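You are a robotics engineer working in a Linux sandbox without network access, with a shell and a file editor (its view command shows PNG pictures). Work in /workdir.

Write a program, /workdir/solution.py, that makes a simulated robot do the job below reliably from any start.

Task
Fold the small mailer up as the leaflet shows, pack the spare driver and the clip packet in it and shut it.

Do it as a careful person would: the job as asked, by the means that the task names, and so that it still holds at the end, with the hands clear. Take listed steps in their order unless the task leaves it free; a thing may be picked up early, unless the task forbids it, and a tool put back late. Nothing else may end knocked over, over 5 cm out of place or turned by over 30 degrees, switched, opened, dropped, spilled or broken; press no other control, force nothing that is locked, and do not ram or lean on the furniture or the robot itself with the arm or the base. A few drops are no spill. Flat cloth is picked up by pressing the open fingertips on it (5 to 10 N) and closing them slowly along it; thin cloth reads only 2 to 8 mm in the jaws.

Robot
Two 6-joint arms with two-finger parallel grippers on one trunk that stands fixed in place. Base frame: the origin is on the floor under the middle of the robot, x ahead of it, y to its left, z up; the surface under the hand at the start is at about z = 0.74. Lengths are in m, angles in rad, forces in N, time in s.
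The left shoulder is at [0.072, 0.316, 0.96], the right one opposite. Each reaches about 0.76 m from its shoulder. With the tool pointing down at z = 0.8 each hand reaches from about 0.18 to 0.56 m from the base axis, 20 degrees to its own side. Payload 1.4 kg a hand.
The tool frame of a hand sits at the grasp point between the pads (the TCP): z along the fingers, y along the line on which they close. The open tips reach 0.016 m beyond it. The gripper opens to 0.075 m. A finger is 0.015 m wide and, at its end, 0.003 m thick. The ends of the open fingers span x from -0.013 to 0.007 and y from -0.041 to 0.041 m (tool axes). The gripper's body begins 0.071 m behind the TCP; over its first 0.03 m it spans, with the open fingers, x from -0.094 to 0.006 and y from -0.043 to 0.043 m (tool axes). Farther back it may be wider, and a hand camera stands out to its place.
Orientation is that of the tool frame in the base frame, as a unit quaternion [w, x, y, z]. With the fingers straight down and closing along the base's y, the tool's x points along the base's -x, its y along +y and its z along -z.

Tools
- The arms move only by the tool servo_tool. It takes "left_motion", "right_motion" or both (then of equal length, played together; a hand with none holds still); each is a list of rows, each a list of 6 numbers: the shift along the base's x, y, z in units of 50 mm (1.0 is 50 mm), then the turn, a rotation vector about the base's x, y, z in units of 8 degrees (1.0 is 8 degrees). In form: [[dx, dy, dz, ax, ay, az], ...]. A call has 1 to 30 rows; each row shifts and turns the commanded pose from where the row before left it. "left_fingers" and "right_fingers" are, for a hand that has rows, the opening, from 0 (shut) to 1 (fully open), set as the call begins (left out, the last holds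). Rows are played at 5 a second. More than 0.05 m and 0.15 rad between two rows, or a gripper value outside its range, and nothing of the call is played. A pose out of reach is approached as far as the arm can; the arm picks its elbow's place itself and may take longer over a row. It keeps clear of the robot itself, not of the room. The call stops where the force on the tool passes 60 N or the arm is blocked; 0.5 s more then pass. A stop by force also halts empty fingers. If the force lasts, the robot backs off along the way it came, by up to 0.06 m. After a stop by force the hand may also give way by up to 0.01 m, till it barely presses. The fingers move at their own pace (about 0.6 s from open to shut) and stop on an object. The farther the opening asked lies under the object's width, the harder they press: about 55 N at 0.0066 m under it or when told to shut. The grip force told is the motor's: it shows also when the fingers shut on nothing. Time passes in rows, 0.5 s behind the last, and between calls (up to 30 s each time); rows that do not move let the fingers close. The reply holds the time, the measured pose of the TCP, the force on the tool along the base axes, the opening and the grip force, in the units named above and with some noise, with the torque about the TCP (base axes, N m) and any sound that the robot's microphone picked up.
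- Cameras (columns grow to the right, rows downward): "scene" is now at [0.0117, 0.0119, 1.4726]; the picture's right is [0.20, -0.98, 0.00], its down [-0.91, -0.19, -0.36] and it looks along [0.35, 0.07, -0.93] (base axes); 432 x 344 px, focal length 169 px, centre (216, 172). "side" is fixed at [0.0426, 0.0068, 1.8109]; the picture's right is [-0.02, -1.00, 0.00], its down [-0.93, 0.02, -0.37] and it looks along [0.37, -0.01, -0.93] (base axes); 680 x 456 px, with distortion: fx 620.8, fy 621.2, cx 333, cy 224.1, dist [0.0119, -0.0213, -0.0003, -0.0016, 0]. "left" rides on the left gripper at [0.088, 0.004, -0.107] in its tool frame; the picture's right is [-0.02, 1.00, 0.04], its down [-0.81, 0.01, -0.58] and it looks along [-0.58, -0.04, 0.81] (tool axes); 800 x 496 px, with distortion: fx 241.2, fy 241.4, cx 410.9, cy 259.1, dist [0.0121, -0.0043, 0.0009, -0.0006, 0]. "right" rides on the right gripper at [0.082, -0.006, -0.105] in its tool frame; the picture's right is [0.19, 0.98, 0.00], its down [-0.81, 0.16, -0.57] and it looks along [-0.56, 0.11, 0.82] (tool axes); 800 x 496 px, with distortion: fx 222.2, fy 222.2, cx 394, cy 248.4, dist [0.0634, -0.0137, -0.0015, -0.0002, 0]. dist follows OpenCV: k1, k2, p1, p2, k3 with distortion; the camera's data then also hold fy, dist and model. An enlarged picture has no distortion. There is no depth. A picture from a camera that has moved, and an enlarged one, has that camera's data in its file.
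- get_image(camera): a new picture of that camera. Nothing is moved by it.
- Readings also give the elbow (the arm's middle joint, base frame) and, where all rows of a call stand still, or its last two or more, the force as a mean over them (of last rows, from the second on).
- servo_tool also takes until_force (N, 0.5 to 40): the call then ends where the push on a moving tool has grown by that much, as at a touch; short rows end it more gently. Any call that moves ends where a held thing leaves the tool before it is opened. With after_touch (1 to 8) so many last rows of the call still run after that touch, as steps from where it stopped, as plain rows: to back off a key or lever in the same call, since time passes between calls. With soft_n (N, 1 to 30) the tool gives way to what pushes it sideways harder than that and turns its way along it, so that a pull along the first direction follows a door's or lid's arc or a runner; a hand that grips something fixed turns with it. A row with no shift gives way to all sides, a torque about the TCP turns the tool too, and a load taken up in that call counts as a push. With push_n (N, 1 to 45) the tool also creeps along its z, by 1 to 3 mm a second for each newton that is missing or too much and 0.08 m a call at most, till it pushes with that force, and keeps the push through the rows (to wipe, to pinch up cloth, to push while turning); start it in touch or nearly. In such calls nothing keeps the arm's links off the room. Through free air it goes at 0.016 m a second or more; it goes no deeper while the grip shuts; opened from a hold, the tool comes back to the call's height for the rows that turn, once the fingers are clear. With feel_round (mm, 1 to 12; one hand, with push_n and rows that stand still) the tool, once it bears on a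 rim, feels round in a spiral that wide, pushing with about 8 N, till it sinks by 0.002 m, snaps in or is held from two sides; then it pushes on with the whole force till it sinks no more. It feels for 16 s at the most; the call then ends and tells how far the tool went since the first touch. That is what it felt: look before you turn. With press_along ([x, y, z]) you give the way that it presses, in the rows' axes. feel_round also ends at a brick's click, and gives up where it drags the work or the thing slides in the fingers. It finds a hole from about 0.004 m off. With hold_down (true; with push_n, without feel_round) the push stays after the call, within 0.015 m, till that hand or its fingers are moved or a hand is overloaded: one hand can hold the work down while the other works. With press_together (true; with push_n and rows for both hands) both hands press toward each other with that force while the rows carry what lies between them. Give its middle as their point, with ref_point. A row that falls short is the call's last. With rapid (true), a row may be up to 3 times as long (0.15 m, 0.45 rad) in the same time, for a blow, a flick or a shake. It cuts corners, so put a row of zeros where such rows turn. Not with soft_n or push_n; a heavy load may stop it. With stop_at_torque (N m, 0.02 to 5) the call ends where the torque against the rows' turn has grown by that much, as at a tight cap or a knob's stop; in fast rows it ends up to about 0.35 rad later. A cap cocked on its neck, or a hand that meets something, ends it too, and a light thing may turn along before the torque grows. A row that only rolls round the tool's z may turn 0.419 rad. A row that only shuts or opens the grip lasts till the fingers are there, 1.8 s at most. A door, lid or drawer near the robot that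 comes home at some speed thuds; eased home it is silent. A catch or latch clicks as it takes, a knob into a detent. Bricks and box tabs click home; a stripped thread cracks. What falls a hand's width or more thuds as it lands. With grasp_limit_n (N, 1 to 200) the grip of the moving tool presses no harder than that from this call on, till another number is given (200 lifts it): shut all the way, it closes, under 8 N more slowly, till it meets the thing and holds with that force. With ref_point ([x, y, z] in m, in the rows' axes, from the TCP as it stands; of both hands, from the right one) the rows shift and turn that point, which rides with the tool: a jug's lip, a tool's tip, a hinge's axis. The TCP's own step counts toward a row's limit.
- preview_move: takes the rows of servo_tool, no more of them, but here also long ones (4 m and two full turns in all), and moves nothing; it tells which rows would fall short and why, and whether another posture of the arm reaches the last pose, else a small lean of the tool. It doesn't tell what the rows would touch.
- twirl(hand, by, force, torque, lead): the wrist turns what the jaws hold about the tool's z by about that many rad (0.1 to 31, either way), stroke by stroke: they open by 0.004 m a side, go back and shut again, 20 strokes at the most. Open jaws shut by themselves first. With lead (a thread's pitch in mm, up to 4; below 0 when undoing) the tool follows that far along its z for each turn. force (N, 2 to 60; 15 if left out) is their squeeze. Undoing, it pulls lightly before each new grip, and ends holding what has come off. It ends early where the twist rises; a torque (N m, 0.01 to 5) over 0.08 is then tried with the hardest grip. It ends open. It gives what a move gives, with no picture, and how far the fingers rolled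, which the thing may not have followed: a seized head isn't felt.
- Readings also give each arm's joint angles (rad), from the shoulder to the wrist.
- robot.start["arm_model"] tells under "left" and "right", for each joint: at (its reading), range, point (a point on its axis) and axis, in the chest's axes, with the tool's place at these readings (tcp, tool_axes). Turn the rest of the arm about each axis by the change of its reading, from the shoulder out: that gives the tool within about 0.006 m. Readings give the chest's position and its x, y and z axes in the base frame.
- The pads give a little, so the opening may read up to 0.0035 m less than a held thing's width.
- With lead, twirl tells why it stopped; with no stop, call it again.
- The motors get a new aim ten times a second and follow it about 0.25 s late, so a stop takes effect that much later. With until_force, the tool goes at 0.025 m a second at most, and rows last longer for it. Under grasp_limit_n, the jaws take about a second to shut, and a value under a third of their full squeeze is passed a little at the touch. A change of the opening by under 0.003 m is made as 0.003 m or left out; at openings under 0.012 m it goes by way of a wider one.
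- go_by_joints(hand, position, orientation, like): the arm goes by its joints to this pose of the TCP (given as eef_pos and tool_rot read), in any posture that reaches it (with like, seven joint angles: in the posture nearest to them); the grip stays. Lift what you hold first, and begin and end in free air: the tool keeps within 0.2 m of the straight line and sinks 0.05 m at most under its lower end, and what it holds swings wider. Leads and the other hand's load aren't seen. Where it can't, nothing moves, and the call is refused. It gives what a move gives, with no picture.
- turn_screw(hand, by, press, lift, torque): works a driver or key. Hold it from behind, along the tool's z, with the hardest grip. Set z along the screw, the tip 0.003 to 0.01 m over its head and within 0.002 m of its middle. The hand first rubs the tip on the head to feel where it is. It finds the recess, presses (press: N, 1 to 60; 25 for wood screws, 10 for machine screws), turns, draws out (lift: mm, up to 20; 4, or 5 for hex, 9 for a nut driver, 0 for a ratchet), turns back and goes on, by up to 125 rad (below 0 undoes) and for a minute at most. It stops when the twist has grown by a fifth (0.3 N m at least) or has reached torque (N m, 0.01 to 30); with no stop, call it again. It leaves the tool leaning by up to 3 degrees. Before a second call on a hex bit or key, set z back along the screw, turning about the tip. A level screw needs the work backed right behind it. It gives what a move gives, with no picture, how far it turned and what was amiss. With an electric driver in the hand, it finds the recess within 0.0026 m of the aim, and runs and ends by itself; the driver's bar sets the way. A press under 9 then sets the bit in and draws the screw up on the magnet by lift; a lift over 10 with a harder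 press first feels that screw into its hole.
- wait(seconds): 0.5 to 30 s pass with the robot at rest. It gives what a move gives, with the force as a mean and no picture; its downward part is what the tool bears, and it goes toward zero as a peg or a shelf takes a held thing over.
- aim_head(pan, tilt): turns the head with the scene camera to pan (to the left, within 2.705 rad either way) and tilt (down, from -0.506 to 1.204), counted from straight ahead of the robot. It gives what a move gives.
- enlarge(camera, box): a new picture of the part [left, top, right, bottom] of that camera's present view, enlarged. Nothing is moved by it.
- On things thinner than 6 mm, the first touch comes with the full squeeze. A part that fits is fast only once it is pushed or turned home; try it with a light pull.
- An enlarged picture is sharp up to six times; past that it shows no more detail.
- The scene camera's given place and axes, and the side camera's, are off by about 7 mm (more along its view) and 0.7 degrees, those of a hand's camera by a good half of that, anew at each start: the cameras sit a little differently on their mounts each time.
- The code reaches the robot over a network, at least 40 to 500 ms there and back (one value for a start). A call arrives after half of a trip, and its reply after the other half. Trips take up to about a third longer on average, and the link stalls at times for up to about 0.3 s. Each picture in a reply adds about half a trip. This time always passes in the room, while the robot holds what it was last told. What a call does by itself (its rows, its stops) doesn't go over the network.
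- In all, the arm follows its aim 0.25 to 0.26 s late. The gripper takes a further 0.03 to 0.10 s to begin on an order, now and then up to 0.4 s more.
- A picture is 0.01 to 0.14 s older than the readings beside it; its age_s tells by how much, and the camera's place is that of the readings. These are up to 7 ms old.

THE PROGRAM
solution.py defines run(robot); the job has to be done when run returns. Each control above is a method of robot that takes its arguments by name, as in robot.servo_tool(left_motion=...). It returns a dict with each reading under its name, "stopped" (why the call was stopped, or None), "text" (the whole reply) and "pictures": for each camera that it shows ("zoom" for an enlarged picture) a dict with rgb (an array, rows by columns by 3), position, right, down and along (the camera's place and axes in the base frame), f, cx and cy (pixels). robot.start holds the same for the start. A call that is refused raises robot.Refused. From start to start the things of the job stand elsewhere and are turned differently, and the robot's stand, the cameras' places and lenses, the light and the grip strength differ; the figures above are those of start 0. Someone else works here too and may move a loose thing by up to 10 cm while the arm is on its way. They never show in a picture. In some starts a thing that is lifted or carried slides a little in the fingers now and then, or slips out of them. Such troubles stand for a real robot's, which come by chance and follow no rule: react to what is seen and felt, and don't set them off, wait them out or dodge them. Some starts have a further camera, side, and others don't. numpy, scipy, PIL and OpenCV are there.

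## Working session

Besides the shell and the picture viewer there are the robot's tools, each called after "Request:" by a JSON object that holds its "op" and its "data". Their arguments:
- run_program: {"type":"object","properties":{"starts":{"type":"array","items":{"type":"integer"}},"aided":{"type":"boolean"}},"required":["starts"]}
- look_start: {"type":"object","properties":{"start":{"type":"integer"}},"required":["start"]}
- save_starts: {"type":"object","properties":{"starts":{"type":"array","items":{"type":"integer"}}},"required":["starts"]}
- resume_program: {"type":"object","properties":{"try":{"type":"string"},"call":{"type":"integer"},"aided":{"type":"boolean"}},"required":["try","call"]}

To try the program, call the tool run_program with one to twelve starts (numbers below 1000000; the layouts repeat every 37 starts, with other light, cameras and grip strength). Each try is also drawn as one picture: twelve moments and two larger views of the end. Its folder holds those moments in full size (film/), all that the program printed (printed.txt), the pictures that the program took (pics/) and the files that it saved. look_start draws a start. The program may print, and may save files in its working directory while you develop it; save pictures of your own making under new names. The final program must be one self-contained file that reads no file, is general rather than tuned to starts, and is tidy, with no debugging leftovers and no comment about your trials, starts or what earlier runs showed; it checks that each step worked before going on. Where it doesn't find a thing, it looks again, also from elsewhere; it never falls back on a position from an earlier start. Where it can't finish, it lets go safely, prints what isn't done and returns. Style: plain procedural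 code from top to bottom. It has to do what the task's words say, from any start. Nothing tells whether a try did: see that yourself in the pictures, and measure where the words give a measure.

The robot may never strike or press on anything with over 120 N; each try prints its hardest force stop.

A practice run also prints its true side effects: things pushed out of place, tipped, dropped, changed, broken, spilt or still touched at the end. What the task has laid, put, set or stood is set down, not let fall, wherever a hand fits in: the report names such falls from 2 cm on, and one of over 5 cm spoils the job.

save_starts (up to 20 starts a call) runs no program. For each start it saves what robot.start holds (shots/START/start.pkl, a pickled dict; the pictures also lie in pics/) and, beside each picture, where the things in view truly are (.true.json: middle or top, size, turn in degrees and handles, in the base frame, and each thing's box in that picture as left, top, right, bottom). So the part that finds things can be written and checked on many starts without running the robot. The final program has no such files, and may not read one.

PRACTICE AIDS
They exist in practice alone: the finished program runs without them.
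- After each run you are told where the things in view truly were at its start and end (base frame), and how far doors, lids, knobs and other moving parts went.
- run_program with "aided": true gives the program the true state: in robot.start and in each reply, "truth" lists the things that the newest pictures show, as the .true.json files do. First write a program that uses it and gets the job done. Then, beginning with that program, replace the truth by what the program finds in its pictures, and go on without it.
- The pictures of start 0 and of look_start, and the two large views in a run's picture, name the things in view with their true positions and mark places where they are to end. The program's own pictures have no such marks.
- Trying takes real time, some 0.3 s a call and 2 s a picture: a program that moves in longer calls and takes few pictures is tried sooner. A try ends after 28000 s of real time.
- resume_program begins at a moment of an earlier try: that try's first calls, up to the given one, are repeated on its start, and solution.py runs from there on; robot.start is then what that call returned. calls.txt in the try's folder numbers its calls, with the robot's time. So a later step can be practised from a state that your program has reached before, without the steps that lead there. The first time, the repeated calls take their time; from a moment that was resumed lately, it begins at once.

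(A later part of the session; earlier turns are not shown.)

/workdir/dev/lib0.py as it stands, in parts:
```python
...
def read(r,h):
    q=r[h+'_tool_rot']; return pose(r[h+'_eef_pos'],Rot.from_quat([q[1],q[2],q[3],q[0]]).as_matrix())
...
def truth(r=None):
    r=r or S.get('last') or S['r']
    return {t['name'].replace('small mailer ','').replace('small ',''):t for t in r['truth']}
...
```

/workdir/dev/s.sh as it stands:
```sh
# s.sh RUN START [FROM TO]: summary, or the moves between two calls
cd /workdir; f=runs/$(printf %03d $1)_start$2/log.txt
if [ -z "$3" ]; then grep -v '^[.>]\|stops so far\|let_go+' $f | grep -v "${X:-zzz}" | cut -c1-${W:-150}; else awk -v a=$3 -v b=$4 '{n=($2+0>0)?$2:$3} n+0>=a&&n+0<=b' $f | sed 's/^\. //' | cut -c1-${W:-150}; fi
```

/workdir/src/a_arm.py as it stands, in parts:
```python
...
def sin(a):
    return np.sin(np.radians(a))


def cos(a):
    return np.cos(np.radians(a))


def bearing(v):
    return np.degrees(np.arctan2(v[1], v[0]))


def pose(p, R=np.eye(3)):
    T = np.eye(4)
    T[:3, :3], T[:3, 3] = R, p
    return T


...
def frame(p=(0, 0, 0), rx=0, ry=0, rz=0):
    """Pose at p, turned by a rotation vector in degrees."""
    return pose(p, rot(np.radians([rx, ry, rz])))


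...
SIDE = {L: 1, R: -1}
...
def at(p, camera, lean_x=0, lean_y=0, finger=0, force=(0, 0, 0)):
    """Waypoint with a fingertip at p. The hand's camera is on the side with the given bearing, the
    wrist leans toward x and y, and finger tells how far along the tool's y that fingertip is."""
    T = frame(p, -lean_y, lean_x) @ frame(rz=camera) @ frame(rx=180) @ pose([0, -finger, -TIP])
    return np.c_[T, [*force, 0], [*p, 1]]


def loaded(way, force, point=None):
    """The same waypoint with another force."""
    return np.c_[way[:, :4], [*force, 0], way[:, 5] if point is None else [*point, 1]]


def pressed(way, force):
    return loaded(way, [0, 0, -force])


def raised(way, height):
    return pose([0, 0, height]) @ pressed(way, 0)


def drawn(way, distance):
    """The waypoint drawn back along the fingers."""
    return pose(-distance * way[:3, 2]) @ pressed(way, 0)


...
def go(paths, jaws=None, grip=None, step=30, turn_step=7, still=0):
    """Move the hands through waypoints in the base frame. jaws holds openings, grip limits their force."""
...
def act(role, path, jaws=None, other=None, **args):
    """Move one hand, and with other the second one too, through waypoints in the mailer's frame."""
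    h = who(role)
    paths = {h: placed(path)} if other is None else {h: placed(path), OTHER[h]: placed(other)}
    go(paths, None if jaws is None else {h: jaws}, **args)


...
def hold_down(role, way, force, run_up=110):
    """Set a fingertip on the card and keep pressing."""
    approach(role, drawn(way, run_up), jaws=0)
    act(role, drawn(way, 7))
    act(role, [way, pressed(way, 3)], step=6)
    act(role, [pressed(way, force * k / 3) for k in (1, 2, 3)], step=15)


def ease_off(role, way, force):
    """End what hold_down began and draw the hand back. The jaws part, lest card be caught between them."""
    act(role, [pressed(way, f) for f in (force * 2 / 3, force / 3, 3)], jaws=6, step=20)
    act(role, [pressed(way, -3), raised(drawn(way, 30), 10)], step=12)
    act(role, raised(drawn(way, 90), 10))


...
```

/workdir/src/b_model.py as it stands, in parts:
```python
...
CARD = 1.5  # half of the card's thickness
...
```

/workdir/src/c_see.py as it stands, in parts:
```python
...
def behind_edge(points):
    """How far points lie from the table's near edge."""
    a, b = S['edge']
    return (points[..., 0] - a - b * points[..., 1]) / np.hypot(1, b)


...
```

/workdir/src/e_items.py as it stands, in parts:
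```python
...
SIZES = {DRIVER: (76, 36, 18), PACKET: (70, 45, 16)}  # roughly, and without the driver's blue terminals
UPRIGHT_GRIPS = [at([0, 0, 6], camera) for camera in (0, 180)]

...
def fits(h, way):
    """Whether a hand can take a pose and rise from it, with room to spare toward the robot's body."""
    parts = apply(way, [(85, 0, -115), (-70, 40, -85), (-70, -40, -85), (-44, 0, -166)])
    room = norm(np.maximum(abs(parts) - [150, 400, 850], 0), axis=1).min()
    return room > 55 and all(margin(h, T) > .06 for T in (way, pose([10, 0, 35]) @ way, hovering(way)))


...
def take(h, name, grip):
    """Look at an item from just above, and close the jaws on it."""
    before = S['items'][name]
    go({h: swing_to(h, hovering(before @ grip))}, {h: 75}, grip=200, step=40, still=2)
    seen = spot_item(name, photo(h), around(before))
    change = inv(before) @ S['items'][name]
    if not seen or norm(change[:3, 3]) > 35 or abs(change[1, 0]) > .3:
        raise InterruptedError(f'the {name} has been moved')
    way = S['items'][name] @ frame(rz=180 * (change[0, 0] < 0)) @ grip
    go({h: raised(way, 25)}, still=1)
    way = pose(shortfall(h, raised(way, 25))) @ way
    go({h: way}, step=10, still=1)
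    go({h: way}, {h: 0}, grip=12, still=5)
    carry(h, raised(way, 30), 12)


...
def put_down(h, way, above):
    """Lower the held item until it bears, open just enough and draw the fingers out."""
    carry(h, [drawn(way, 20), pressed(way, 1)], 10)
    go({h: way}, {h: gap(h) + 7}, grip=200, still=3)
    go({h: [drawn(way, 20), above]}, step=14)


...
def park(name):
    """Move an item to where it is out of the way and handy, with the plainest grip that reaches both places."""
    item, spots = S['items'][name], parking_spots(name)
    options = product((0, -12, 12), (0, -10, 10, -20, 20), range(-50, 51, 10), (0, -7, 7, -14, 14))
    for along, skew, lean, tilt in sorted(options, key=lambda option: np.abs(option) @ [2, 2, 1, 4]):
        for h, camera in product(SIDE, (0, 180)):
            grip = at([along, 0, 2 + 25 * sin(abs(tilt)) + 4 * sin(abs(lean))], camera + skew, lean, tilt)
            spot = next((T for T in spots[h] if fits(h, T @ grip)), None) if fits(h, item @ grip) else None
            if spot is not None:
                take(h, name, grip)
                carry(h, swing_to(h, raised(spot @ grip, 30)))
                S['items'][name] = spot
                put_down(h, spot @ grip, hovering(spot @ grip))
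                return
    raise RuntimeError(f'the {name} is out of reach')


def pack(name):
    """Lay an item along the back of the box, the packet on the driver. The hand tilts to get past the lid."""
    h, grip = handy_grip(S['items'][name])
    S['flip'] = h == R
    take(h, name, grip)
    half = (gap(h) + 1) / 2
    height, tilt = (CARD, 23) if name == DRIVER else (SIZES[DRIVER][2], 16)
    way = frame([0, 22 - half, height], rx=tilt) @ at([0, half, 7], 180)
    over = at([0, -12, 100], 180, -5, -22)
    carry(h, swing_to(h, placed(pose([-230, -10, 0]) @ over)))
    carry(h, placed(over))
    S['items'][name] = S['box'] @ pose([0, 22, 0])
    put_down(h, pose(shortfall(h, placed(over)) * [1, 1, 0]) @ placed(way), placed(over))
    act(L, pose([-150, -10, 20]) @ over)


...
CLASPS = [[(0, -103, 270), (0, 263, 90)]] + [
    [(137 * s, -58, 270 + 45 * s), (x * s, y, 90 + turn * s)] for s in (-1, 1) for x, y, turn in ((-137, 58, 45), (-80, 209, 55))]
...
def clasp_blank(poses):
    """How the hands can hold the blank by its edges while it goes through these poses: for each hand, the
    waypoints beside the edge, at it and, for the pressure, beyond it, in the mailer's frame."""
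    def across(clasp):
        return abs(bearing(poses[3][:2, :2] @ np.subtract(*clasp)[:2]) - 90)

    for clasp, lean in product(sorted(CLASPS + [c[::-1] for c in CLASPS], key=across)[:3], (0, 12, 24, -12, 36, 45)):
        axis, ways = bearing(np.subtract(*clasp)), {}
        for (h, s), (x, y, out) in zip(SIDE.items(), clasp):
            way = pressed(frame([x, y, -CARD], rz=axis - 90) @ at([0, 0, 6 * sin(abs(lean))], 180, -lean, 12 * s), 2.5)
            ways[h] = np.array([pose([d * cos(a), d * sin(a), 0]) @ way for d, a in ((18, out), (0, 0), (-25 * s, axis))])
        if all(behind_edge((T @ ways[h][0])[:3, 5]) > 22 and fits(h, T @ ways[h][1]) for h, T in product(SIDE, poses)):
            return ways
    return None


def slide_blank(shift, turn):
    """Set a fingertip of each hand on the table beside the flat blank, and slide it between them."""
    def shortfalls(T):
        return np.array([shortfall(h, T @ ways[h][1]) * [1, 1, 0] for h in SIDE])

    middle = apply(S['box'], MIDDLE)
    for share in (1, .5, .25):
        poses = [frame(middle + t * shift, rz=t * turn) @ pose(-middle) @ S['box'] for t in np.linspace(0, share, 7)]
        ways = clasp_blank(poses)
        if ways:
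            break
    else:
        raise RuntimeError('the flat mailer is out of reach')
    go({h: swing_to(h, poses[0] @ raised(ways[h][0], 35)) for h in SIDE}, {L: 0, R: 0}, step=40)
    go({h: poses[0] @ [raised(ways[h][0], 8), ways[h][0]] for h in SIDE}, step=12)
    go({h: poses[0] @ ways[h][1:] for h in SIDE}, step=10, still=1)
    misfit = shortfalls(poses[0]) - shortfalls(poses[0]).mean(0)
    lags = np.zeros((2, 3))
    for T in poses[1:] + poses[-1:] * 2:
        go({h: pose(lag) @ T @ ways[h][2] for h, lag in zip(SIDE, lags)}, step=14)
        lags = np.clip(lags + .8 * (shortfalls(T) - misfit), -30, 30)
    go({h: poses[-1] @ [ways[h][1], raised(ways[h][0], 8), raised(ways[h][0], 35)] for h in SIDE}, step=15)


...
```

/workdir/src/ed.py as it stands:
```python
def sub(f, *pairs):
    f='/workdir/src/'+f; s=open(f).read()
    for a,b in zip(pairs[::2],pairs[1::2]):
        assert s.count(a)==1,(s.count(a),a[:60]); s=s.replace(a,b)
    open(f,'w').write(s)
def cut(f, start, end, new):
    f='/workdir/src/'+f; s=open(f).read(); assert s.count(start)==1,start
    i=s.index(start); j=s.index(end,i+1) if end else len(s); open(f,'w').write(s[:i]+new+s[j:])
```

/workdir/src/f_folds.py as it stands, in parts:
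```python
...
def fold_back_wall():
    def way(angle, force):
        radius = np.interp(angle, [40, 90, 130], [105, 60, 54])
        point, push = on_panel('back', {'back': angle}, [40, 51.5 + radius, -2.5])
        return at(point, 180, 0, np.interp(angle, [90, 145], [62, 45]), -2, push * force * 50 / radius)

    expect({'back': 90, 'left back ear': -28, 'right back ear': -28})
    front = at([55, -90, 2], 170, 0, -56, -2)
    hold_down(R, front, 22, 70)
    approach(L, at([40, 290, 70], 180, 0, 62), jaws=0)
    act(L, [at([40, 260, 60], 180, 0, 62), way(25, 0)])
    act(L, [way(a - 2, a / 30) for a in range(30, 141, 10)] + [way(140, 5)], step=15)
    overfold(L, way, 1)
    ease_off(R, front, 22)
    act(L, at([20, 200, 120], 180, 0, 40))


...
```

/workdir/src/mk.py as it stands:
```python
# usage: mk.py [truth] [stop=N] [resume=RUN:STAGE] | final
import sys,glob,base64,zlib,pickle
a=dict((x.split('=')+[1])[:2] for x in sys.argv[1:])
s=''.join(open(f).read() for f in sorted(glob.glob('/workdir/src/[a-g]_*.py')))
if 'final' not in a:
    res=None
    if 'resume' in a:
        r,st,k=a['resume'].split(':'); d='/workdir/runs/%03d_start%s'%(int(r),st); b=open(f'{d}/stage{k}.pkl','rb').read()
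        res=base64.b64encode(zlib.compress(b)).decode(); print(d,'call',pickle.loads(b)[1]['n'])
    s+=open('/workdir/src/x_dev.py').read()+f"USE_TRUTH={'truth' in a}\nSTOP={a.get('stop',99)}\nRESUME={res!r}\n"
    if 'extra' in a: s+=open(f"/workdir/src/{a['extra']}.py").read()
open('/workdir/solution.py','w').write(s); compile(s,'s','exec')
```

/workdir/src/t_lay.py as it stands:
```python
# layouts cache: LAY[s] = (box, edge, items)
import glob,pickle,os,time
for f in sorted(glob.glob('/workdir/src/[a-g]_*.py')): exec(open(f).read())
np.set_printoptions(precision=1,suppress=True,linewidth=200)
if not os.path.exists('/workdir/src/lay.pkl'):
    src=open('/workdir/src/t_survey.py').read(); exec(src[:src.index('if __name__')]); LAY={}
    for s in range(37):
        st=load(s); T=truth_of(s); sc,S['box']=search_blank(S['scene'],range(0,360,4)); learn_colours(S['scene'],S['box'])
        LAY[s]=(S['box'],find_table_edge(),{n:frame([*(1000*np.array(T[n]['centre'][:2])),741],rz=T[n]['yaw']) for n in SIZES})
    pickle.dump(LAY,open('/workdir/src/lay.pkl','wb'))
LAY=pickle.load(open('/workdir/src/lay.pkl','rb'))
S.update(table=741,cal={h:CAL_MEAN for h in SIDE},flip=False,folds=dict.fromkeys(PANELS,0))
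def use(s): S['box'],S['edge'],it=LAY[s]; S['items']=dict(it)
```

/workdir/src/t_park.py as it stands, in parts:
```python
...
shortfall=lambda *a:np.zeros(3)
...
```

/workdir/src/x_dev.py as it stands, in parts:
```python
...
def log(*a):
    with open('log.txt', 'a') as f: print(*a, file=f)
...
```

```bash
cd /workdir && cat > /tmp/e.py <<'EOF'
exec(open('/workdir/src/ed.py').read())
cut('e_items.py','    for clasp, lean in product(sorted(CLASPS','def slide_blank','''    for clasp in sorted(CLASPS + [c[::-1] for c in CLASPS], key=across)[:3]:
        axis, ways = bearing(np.subtract(*clasp)), {}
        for ((h, s), (x, y, out)), lean in product(zip(SIDE.items(), clasp), (0, 10, -10, 20, 30, 40)):
            way = pressed(frame([x, y, -CARD], rz=axis - 90) @ at([0, 0, 6 * sin(abs(lean))], 180, -lean, 12 * s), 5)
            beside = pose([18 * cos(out), 18 * sin(out), 0]) @ way
            if h not in ways and all(behind_edge((T @ beside)[:3, 5]) > 22 and fits(h, T @ way) for T in poses):
                ways[h] = np.array([beside, way, pose([-28 * s * cos(axis), -28 * s * sin(axis), 0]) @ way])
        if len(ways) == 2:
            return ways
    return None


''')
sub('e_items.py','at([0, 0, 6], camera)','at([0, 0, -CARD], camera)',
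'''    way = pose(shortfall(h, raised(way, 25))) @ way
    go({h: way}, step=10, still=1)
    go({h: way}, {h: 0}, grip=12, still=5)''','''    way = pose(shortfall(h, raised(way, 25))) @ way
    go({h: [way, pressed(way, 2)]}, step=10, still=1)
    go({h: pressed(way, 1)}, {h: 0}, grip=12, still=5)''',
'[drawn(way, 20), pressed(way, 1)], 10)','[drawn(way, 20), pressed(way, 1.5)], 10)',
'at([along, 0, 2 + 25 * sin(abs(tilt)) + 4 * sin(abs(lean))]','at([along, 0, 25 * sin(abs(tilt)) + 6 * sin(abs(lean)) - CARD]',
'at([0, half, 7], 180)','at([0, half, 0], 180)')
sub('f_folds.py','hold_down(R, front, 22, 70)','hold_down(R, front, 11, 70)\n    act(R, loaded(front, [0, 2, -11]))','ease_off(R, front, 22)','ease_off(R, front, 11)')
EOF
python3 /tmp/e.py; python3 src/t_park.py | tr '|' '\n' | grep "FAIL";  python3 src/mk.py truth resume=76:1:1
```

```text
/workdir/runs/076_start1 call 141
```

```bash
cd /workdir && python3 src/mk.py truth
```

```text
(no output)
```

Request:
{"op": "run_program", "data": {"starts": [7,22], "aided": true}}

```text
start 7: the program ran to its end; ended at 461 s after 289 calls; force stops 0; side effects: none; picture: runs/077_start7/film.png
truly, at the start (base frame, m): small mailer middle [0.49, -0.122, 0.75], turned -44.0 degrees; spare driver middle [0.542, 0.173, 0.758], turned 103.0 degrees; small mailer inside top [0.493, -0.119, 0.751], turned -44.0 degrees; clip packet middle [0.635, -0.465, 0.757], turned 70.0 degrees; small mailer right front ear middle [0.512, -0.253, 0.75], turned to -0.0 degrees (shut 90.0, open 0.0); small mailer front wall middle [0.434, -0.179, 0.75], turned to 0.0 degrees (shut 90.0, open 0.0)
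truly, at the end (base frame, m): small mailer middle [0.455, -0.064, 0.75], turned -41.0 degrees; spare driver middle [0.528, 0.363, 0.758], turned 90.0 degrees; small mailer inside top [0.458, -0.061, 0.751], turned -41.0 degrees; clip packet middle [0.529, -0.437, 0.757], turned 59.0 degrees; small mailer right front ear middle [0.485, -0.194, 0.75], turned to -0.0 degrees (shut 90.0, open 0.0); small mailer front wall middle [0.403, -0.125, 0.75], turned to -0.0 degrees (shut 90.0, open 0.0); small mailer left lid wing middle [0.485, 0.121, 0.75], turned to -0.0 degrees (shut 90.0, open 0.0); small mailer left inner wall middle [0.318, 0.054, 0.75], turned to 0.0 degrees (shut 90.0, open 0.0); small mailer left back ear middle [0.425, 0.066, 0.75], turned to 0.0 degrees (shut 90.0, open 0.0); small mailer left front ear middle [0.322, -0.054, 0.75], turned to -0.0 degrees (shut 90.0, open 0.0); small mailer left wall top middle [0.342, 0.034, 0.75], turned to -0.0 degrees (shut 90.0, open 0.0); small mailer right outer wall middle [0.544, -0.141, 0.75], turned to -0.0 degrees (shut 90.0, open 0.0); small mailer right wall top middle [0.569, -0.162, 0.75], turned to 0.1 degrees (shut 90.0, open 0.0); small mailer right inner wall middle [0.593, -0.183, 0.75], turned to 0.0 degrees (shut 90.0, open 0.0); small mailer left outer wall middle [0.366, 0.012, 0.75], turned to -0.0 degrees (shut 90.0, open 0.0)
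truly, parts that move: small mailer right front ear turns from 90 (shut) to 0 (open) degrees: -0 at the start, -0.1 to 0.3 on the way, -0 at the end; small mailer front wall turns from 90 (shut) to 0 (open) degrees: 0 at the start, 0 to 0 on the way, -0 at the end; small mailer left front ear turns from 90 (shut) to 0 (open) degrees: -0 at the start, -0 to -0 on the way, -0 at the end; small mailer right outer wall turns from 90 (shut) to 0 (open) degrees: -0 at the start, -0 to 0.2 on the way, -0 at the end; small mailer right wall top turns from 90 (shut) to 0 (open) degrees: -0 at the start, -0 to 0.1 on the way, 0.1 at the end; small mailer right inner wall turns from 90 (shut) to 0 (open) degrees: -0 at the start, -0 to -0 on the way, 0 at the end; small mailer left outer wall turns from 90 (shut) to 0 (open) degrees: -0 at the start, -0 to -0 on the way, -0 at the end; small mailer left wall top turns from 90 (shut) to 0 (open) degrees: -0 at the start, -0 to -0 on the way, -0 at the end
The mailer is not folded, packed and shut: the flat mailer doesn't follow the fingers.

start 22: the program ran to its end; ended at 1327 s after 826 calls; force stops 0; side effects: none; picture: runs/077_start22/film.png
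truly, at the start (base frame, m): small mailer middle [0.309, 0.252, 0.735], turned -129.0 degrees; spare driver middle [0.242, 0.45, 0.742], turned -38.0 degrees; small mailer inside top [0.312, 0.25, 0.736], turned -129.0 degrees; clip packet middle [0.574, -0.064, 0.74], turned 6.0 degrees; small mailer front wall middle [0.247, 0.303, 0.735], turned to 0.0 degrees (shut 90.0, open 0.0); small mailer left front ear middle [0.315, 0.385, 0.735], turned to -0.0 degrees (shut 90.0, open 0.0); small mailer right front ear middle [0.18, 0.218, 0.735], turned to -0.0 degrees (shut 90.0, open 0.0); small mailer left outer wall middle [0.383, 0.344, 0.735], turned to -0.0 degrees (shut 90.0, open 0.0); small mailer right outer wall middle [0.235, 0.161, 0.735], turned to -0.0 degrees (shut 90.0, open 0.0); small mailer left wall top middle [0.403, 0.369, 0.735], turned to -0.0 degrees (shut 90.0, open 0.0); small mailer back wall middle [0.372, 0.202, 0.735], turned to -0.0 degrees (shut 90.0, open 0.0); small mailer right wall top middle [0.215, 0.136, 0.735], turned to -0.0 degrees (shut 90.0, open 0.0); small mailer left back ear middle [0.438, 0.286, 0.735], turned to 0.0 degrees (shut 90.0, open 0.0); small mailer left inner wall middle [0.423, 0.393, 0.735], turned to -0.0 degrees (shut 90.0, open 0.0); small mailer right back ear middle [0.303, 0.119, 0.735], turned to 0.0 degrees (shut 90.0, open 0.0); small mailer right inner wall middle [0.195, 0.111, 0.735], turned to -0.0 degrees (shut 90.0, open 0.0)
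truly, at the end (base frame, m): small mailer middle [0.415, 0.004, 0.735], turned -90.0 degrees; spare driver middle [0.431, 0.002, 0.745], turned -90.0 degrees; small mailer inside top [0.419, 0.004, 0.736], turned -90.0 degrees; clip packet middle [0.429, 0.005, 0.761], turned 91.0 degrees; small mailer left wall top middle [0.415, 0.089, 0.793], turned to 82.9 degrees (shut 90.0, open 0.0); small mailer left front ear middle [0.385, 0.089, 0.762], turned to 89.4 degrees (shut 90.0, open 0.0); small mailer right wall top middle [0.415, -0.081, 0.793], turned to 83.5 degrees (shut 90.0, open 0.0); small mailer left outer wall middle [0.415, 0.092, 0.764], turned to 89.6 degrees (shut 90.0, open 0.0); small mailer left inner wall middle [0.415, 0.085, 0.765], turned to 96.4 degrees (shut 90.0, open 0.0); small mailer right front ear middle [0.386, -0.081, 0.762], turned to 89.4 degrees (shut 90.0, open 0.0); small mailer right outer wall middle [0.415, -0.085, 0.764], turned to 89.6 degrees (shut 90.0, open 0.0); small mailer left lid wing middle [0.415, 0.076, 0.77], turned to 103.3 degrees (shut 90.0, open 0.0); small mailer left back ear middle [0.443, 0.089, 0.762], turned to 89.5 degrees (shut 90.0, open 0.0); small mailer right inner wall middle [0.415, -0.078, 0.765], turned to 95.7 degrees (shut 90.0, open 0.0); small mailer right lid wing middle [0.416, -0.068, 0.77], turned to 103.2 degrees (shut 90.0, open 0.0); small mailer right back ear middle [0.443, -0.081, 0.762], turned to 89.5 degrees (shut 90.0, open 0.0)
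truly, parts that move: small mailer front wall turns from 90 (shut) to 0 (open) degrees: 0 at the start, -0.1 to 154.3 on the way, 89.2 at the end; small mailer left front ear turns from 90 (shut) to 0 (open) degrees: -0 at the start, -52.2 to 156.3 on the way, 89.4 at the end; small mailer right front ear turns from 90 (shut) to 0 (open) degrees: -0 at the start, -56.8 to 154.5 on the way, 89.4 at the end; small mailer left outer wall turns from 90 (shut) to 0 (open) degrees: -0 at the start, -0.1 to 90.4 on the way, 89.6 at the end; small mailer right outer wall turns from 90 (shut) to 0 (open) degrees: -0 at the start, -0.1 to 90.4 on the way, 89.6 at the end; small mailer left wall top turns from 90 (shut) to 0 (open) degrees: -0 at the start, -0 to 98.8 on the way, 82.9 at the end; small mailer back wall turns from 90 (shut) to 0 (open) degrees: -0 at the start, -0 to 159.2 on the way, 91.3 at the end; small mailer right wall top turns from 90 (shut) to 0 (open) degrees: -0 at the start, -0 to 98.2 on the way, 83.5 at the end
```

```bash
cd /workdir && cat > dev/b.sh <<'EOF'
# b.sh RUN START: brief summary on few lines
cd /workdir; f=runs/$(printf %03d $1)_start$2/log.txt
echo "[$2]" $(grep "^- drag" $f | sed 's/- drag from //; s/ by.*//') 
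grep '^[=!]\|^# end\|Error' $f | grep -v 'let_go+\|heard: click' | sed -E 's/moved\(-?[0-2] -?[0-2] -?[0-2]\) ?//; s/^= //; s/approached as far as the arm can//; s/; the commanded.*//' | cut -c1-${W:-130} | tr '\n' '|'; echo
EOF
for s in 7 22; do bash dev/b.sh 77 $s; done
```

```text
[7] (514 -85 -44) (491 -14 -48) (484 -20 -46) (482 -22 -44) (481 -24 -43) (480 -25 -42) (480 -25 -42) (479 -26 -41) (479 -25 -41) (479 -25 -41) (479 -25 -41) (478 -25 -41) (478 -25 -41)
! TEXT 87 slide_blank+19 stopped in row 2 (right hand): the arm was blocked (hand on something outside)|! CUT 87 <lambda> stopped in row 2 (right hand): the arm was blocked (hand on something outside)|! TEXT 104 slide_blank+19 stopped in row 2 (right hand): the arm was blocked (hand on something outside)|! CUT 104 <lambda> stopped in row 2 (right hand): the arm was blocked (hand on something outside)|! TEXT 121 slide_blank+19 stopped in row 2 (right hand): the arm was blocked (hand on something outside)|! CUT 121 <lambda> stopped in row 2 (right hand): the arm was blocked (hand on something outside)|! TEXT 138 slide_blank+19 stopped in row 2 (right hand): the arm was blocked (hand on something outside)|! CUT 138 <lambda> stopped in row 2 (right hand): the arm was blocked (hand on something outside)|! TEXT 155 slide_blank+19 stopped in row 2 (right hand): the arm was blocked (hand on something outside)|! CUT 155 <lambda> stopped in row 2 (right hand): the arm was blocked (hand on something outside)|! TEXT 172 slide_blank+19 stopped in row 2 (right hand): the arm was blocked (hand on something outside)|! CUT 172 <lambda> stopped in row 2 (right hand): the arm was blocked (hand on something outside)|! TEXT 189 slide_blank+19 stopped in row 2 (right hand): the arm was blocked (hand on something outside)|! CUT 189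 <lambda> stopped in row 2 (right hand): the arm was blocked (hand on something outside)|! TEXT 206 slide_blank+19 stopped in row 2 (right hand): the arm was blocked (hand on something outside)|! CUT 206 <lambda> stopped in row 2 (right hand): the arm was blocked (hand on something outside)|! TEXT 223 slide_blank+19 stopped in row 2 (right hand): the arm was blocked (hand on something outside)|! CUT 223 <lambda> stopped in row 2 (right hand): the arm was blocked (hand on something outside)|! TEXT 240 slide_blank+19 stopped in row 2 (right hand): the arm was blocked (hand on something outside)|! CUT 240 <lambda> stopped in row 2 (right hand): the arm was blocked (hand on something outside)|! TEXT 257 slide_blank+19 stopped in row 2 (right hand): the arm was blocked (hand on something outside)|! CUT 257 <lambda> stopped in row 2 (right hand): the arm was blocked (hand on something outside)|! TEXT 274 slide_blank+19 stopped in row 2 (right hand): the arm was blocked (hand on something outside)|! CUT 274 <lambda> stopped in row 2 (right hand): the arm was blocked (hand on something outside)|# end 289 t=462 real 420 cpu 13|
[22] (347 221 -129) (387 113 -128) (422 16 -127) (479 -50 -141) (470 -11 -159) (462 -1 -162) (427 13 -173) (425 16 -175) (425 16 -175) (425 16 -175) (425 16 -175) (425 16 -175) (422 12 -176) (422 13 -176)
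310 start_tuck tuck=18|327 start_back_wall back=32|352 fold_back_wall back=94 Lbe=-32 Rbe=-32|! TEXT 365 pry+20 the left forearm leant on something, up to 5 N|369 start_front_wall front=14 back=81|395 fold_front_wall front=92 Lfe=-28 Rfe=-30|405 <lambda> |422 start_side Linner=19|439 start_side moved(4 3 -1) Rinner=17|461 fold_ears Lfe=91 Lbe=85|483 fold_ears back=74 Rfe=90 Rbe=87|500 raise_side Router=37|513 crease_side Router=28 Rtop=48 Rinner=14|528 straighten_walls back=92|554 roll_side Router=90 Rtop=81 Rinner=98|571 raise_side Louter=36|584 crease_side Louter=28 Ltop=49 Linner=15|610 roll_side Lbe=89 Louter=90 Ltop=83 Linner=96|! CUT 619 <lambda> the jaws are empty|629 <lambda> |! CUT 638 <lambda> the jaws are empty|648 <lambda> |! CUT 657 <lambda> the jaws are empty|667 <lambda> |! CUT 675 <lambda> the jaws are empty|685 <lambda> |703 <lambda> |! CUT 714 <lambda> the jaws are empty|724 <lambda> |742 <lambda> |767 fold_tuck moved(1 6 -1) tuck=91|809 fold_wings moved(-3 5 -0) lid=25 Lwing=104 Rwing=104|826 shut_lid moved(-2 -4 0) lid=91|# end 826 t=1326 real 1672 cpu 26|
```

```bash
cd /workdir
W=140 bash dev/s.sh 77 7 97 104 | sed 's/slide_blank//'; echo; grep -A12 "drag from (422 16" runs/077_start22/log.txt | tail -10 | sed 's/slide_blank//' | cut -c7-130; W=120 bash dev/s.sh 77 22 614 619;  W=120 bash dev/s.sh 77 22 709 714
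```

```text
97 +13 l(-99 217 36)e(-5 -2 2)F(-7 -4 0)g0.0 r(150 -69 42)e(0 2 4)F(1 1 -1)g0.0 box(7 6 0 0)
98 +14 l(-103 216 -3)e(-9 -3 -2)F(-4 -1 7)g0.0 r(145 -77 2)e(-5 -6 -0)F(-4 -4 10)g0.0 box(7 6 0 0)
99 +15 l(-103 215 -3)e(-40 27 -2)F(-6 4 6)g0.0 r(144 -75 2)e(24 -39 -1)F(1 -9 12)g0.0 box(7 6 0 0)
100 +19 l(-100 214 -1)e(-17 34 -1)F(2 7 4)g0.0 r(143 -75 0)e(16 -57 -2)F(-6 -17 22)g0.0 box(7 6 0 0)
101 +19 l(-108 199 -1)e(9 31 -0)F(1 6 3)g0.0 r(142 -75 -3)e(-5 -98 -5)F(-4 -20 31)g0.0 box(7 6 0 0)
102 +19 l(-143 171 -0)e(16 16 0)F(4 3 1)g0.0 r(142 -75 -4)e(-2 -130 -6)F(-3 -22 30)g0.0 box(9 2 1 0)
103 +19 l(-165 158 0)e(12 14 1)F(5 3 0)g0.0 r(141 -74 -5)e(6 -160 -8)F(-0 -25 30)g0.0 box(9 2 1 0)
! TEXT 104 +19 stopped in row 2 (right hand): the arm was blocked (hand on something outside); the commanded pose is now the meas
104 +19 l(-177 149 1)e(14 20 2)F(-0 -0 -0)g0.0 r(132 -91 -0)e(0 -198 -2)F(-1 -1 1)g0.0 box(9 2 1 0)
! CUT 104 <lambda> stopped in row 2 (right hand): the arm was blocked (hand on something outside); the commanded pose i

15 l(-146 -78 -0)e(-27 -41 -1)F(-4 -9 15)g0.0 r(93 216 -3)e(31 29 -1)F(4 6 6)g0.0 box(-0 2 0 0)
19 l(-144 -77 -2)e(-15 -61 -2)F(-1 -11 18)g0.0 r(90 211 -2)e(6 33 -0)F(-2 6 4)g0.0 box(-0 2 0 0)
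19 l(-142 -77 -4)e(7 -107 -4)F(-1 -14 16)g0.0 r(105 192 -1)e(-21 27 0)F(-4 4 2)g0.0
19 l(-142 -78 -3)e(6 -138 -3)F(-2 -14 15)g0.0 r(145 168 -1)e(-18 21 0)F(-3 3 1)g0.0 box(-2 -6 -3 0)
19 l(-135 -43 -2)e(-1 -137 -3)F(-4 -11 12)g0.0 r(165 150 -1)e(-14 21 0)F(-1 0 2)g0.0 box(-0 18 -2 0)
19 l(-129 9 -4)e(1 -109 -5)F(-0 -15 11)g0.0 r(180 132 -1)e(-12 22 0)F(-3 3 2)g0.0 box(3 73 -1 0)
19 l(-129 44 -4)e(-1 -95 -5)F(1 -14 9)g0.0 r(191 112 -1)e(-9 22 1)F(-2 4 1)g0.0 box(8 87 -8 0)
19 l(-129 45 -4)e(2 -91 -4)F(-2 -6 10)g0.0 r(192 111 -1)e(-9 21 0)F(-1 2 2)g0.0 box(8 87 -8 0)
19 l(-129 45 -4)e(6 -88 -4)F(-2 -4 10)g0.0 r(192 111 -1)e(-9 21 0)F(-1 4 3)g0.0 box(8 87 -8 0)
21 l(-174 99 28)e(1 -3 -8)F(3 -6 -0)g0.0 r(207 88 32)e(3 -2 -2)F(-0 2 -2)g0.0 box(5 89 -13 0)
- item 614 spare driver left (240 450 142) err(-2 -0 -0 0)
615 take+9 l(-448 -176 25)e(-1 -0 2)F(-1 -1 1)g74.7
616 take+11 l(-447 -175 -2)e(-0 -0 1)F(-0 1 2)g74.7
617 take+12 l(-448 -176 -2)e(-1 -1 1)F(0 0 0)g45.0
618 take+13 l(-446 -178 26)e(1 -3 -1)F(3 -1 0)g27.0
619 pack+9 l(-232 -25 101)e(-2 -3 1)F(-2 -4 1)g0.0
! CUT 619 <lambda> the jaws are empty
- item 709 clip packet right (516 -374 30) err(-5 2 0 0)
710 take+9 r(373 104 28)e(-0 3 5)F(-0 0 0)g75.0
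711 take+11 r(374 103 13)e(0 5 19)F(-0 3 9)g75.0
712 take+12 r(367 98 12)e(-6 -0 18)F(-1 -1 6)g48.4
713 take+13 r(374 98 22)e(0 -1 -2)F(-0 -2 -0)g18.9
714 pack+9 r(230 -23 99)e(0 -1 -1)F(-0 3 -1)g0.0
! CUT 714 <lambda> the jaws are empty
```

```bash
cd /workdir && wc -l src/*.py
```

```text
  350 src/a_arm.py
   60 src/b_model.py
  339 src/c_see.py
  253 src/e_items.py
    8 src/ed.py
  401 src/f_folds.py
    4 src/fixcol.py
  136 src/g_main.py
   12 src/mk.py
   59 src/t_dry.py
   13 src/t_lay.py
   26 src/t_park.py
   12 src/t_pics.py
   10 src/t_spot.py
   20 src/t_survey.py
  126 src/x_dev.py
 1829 total
```

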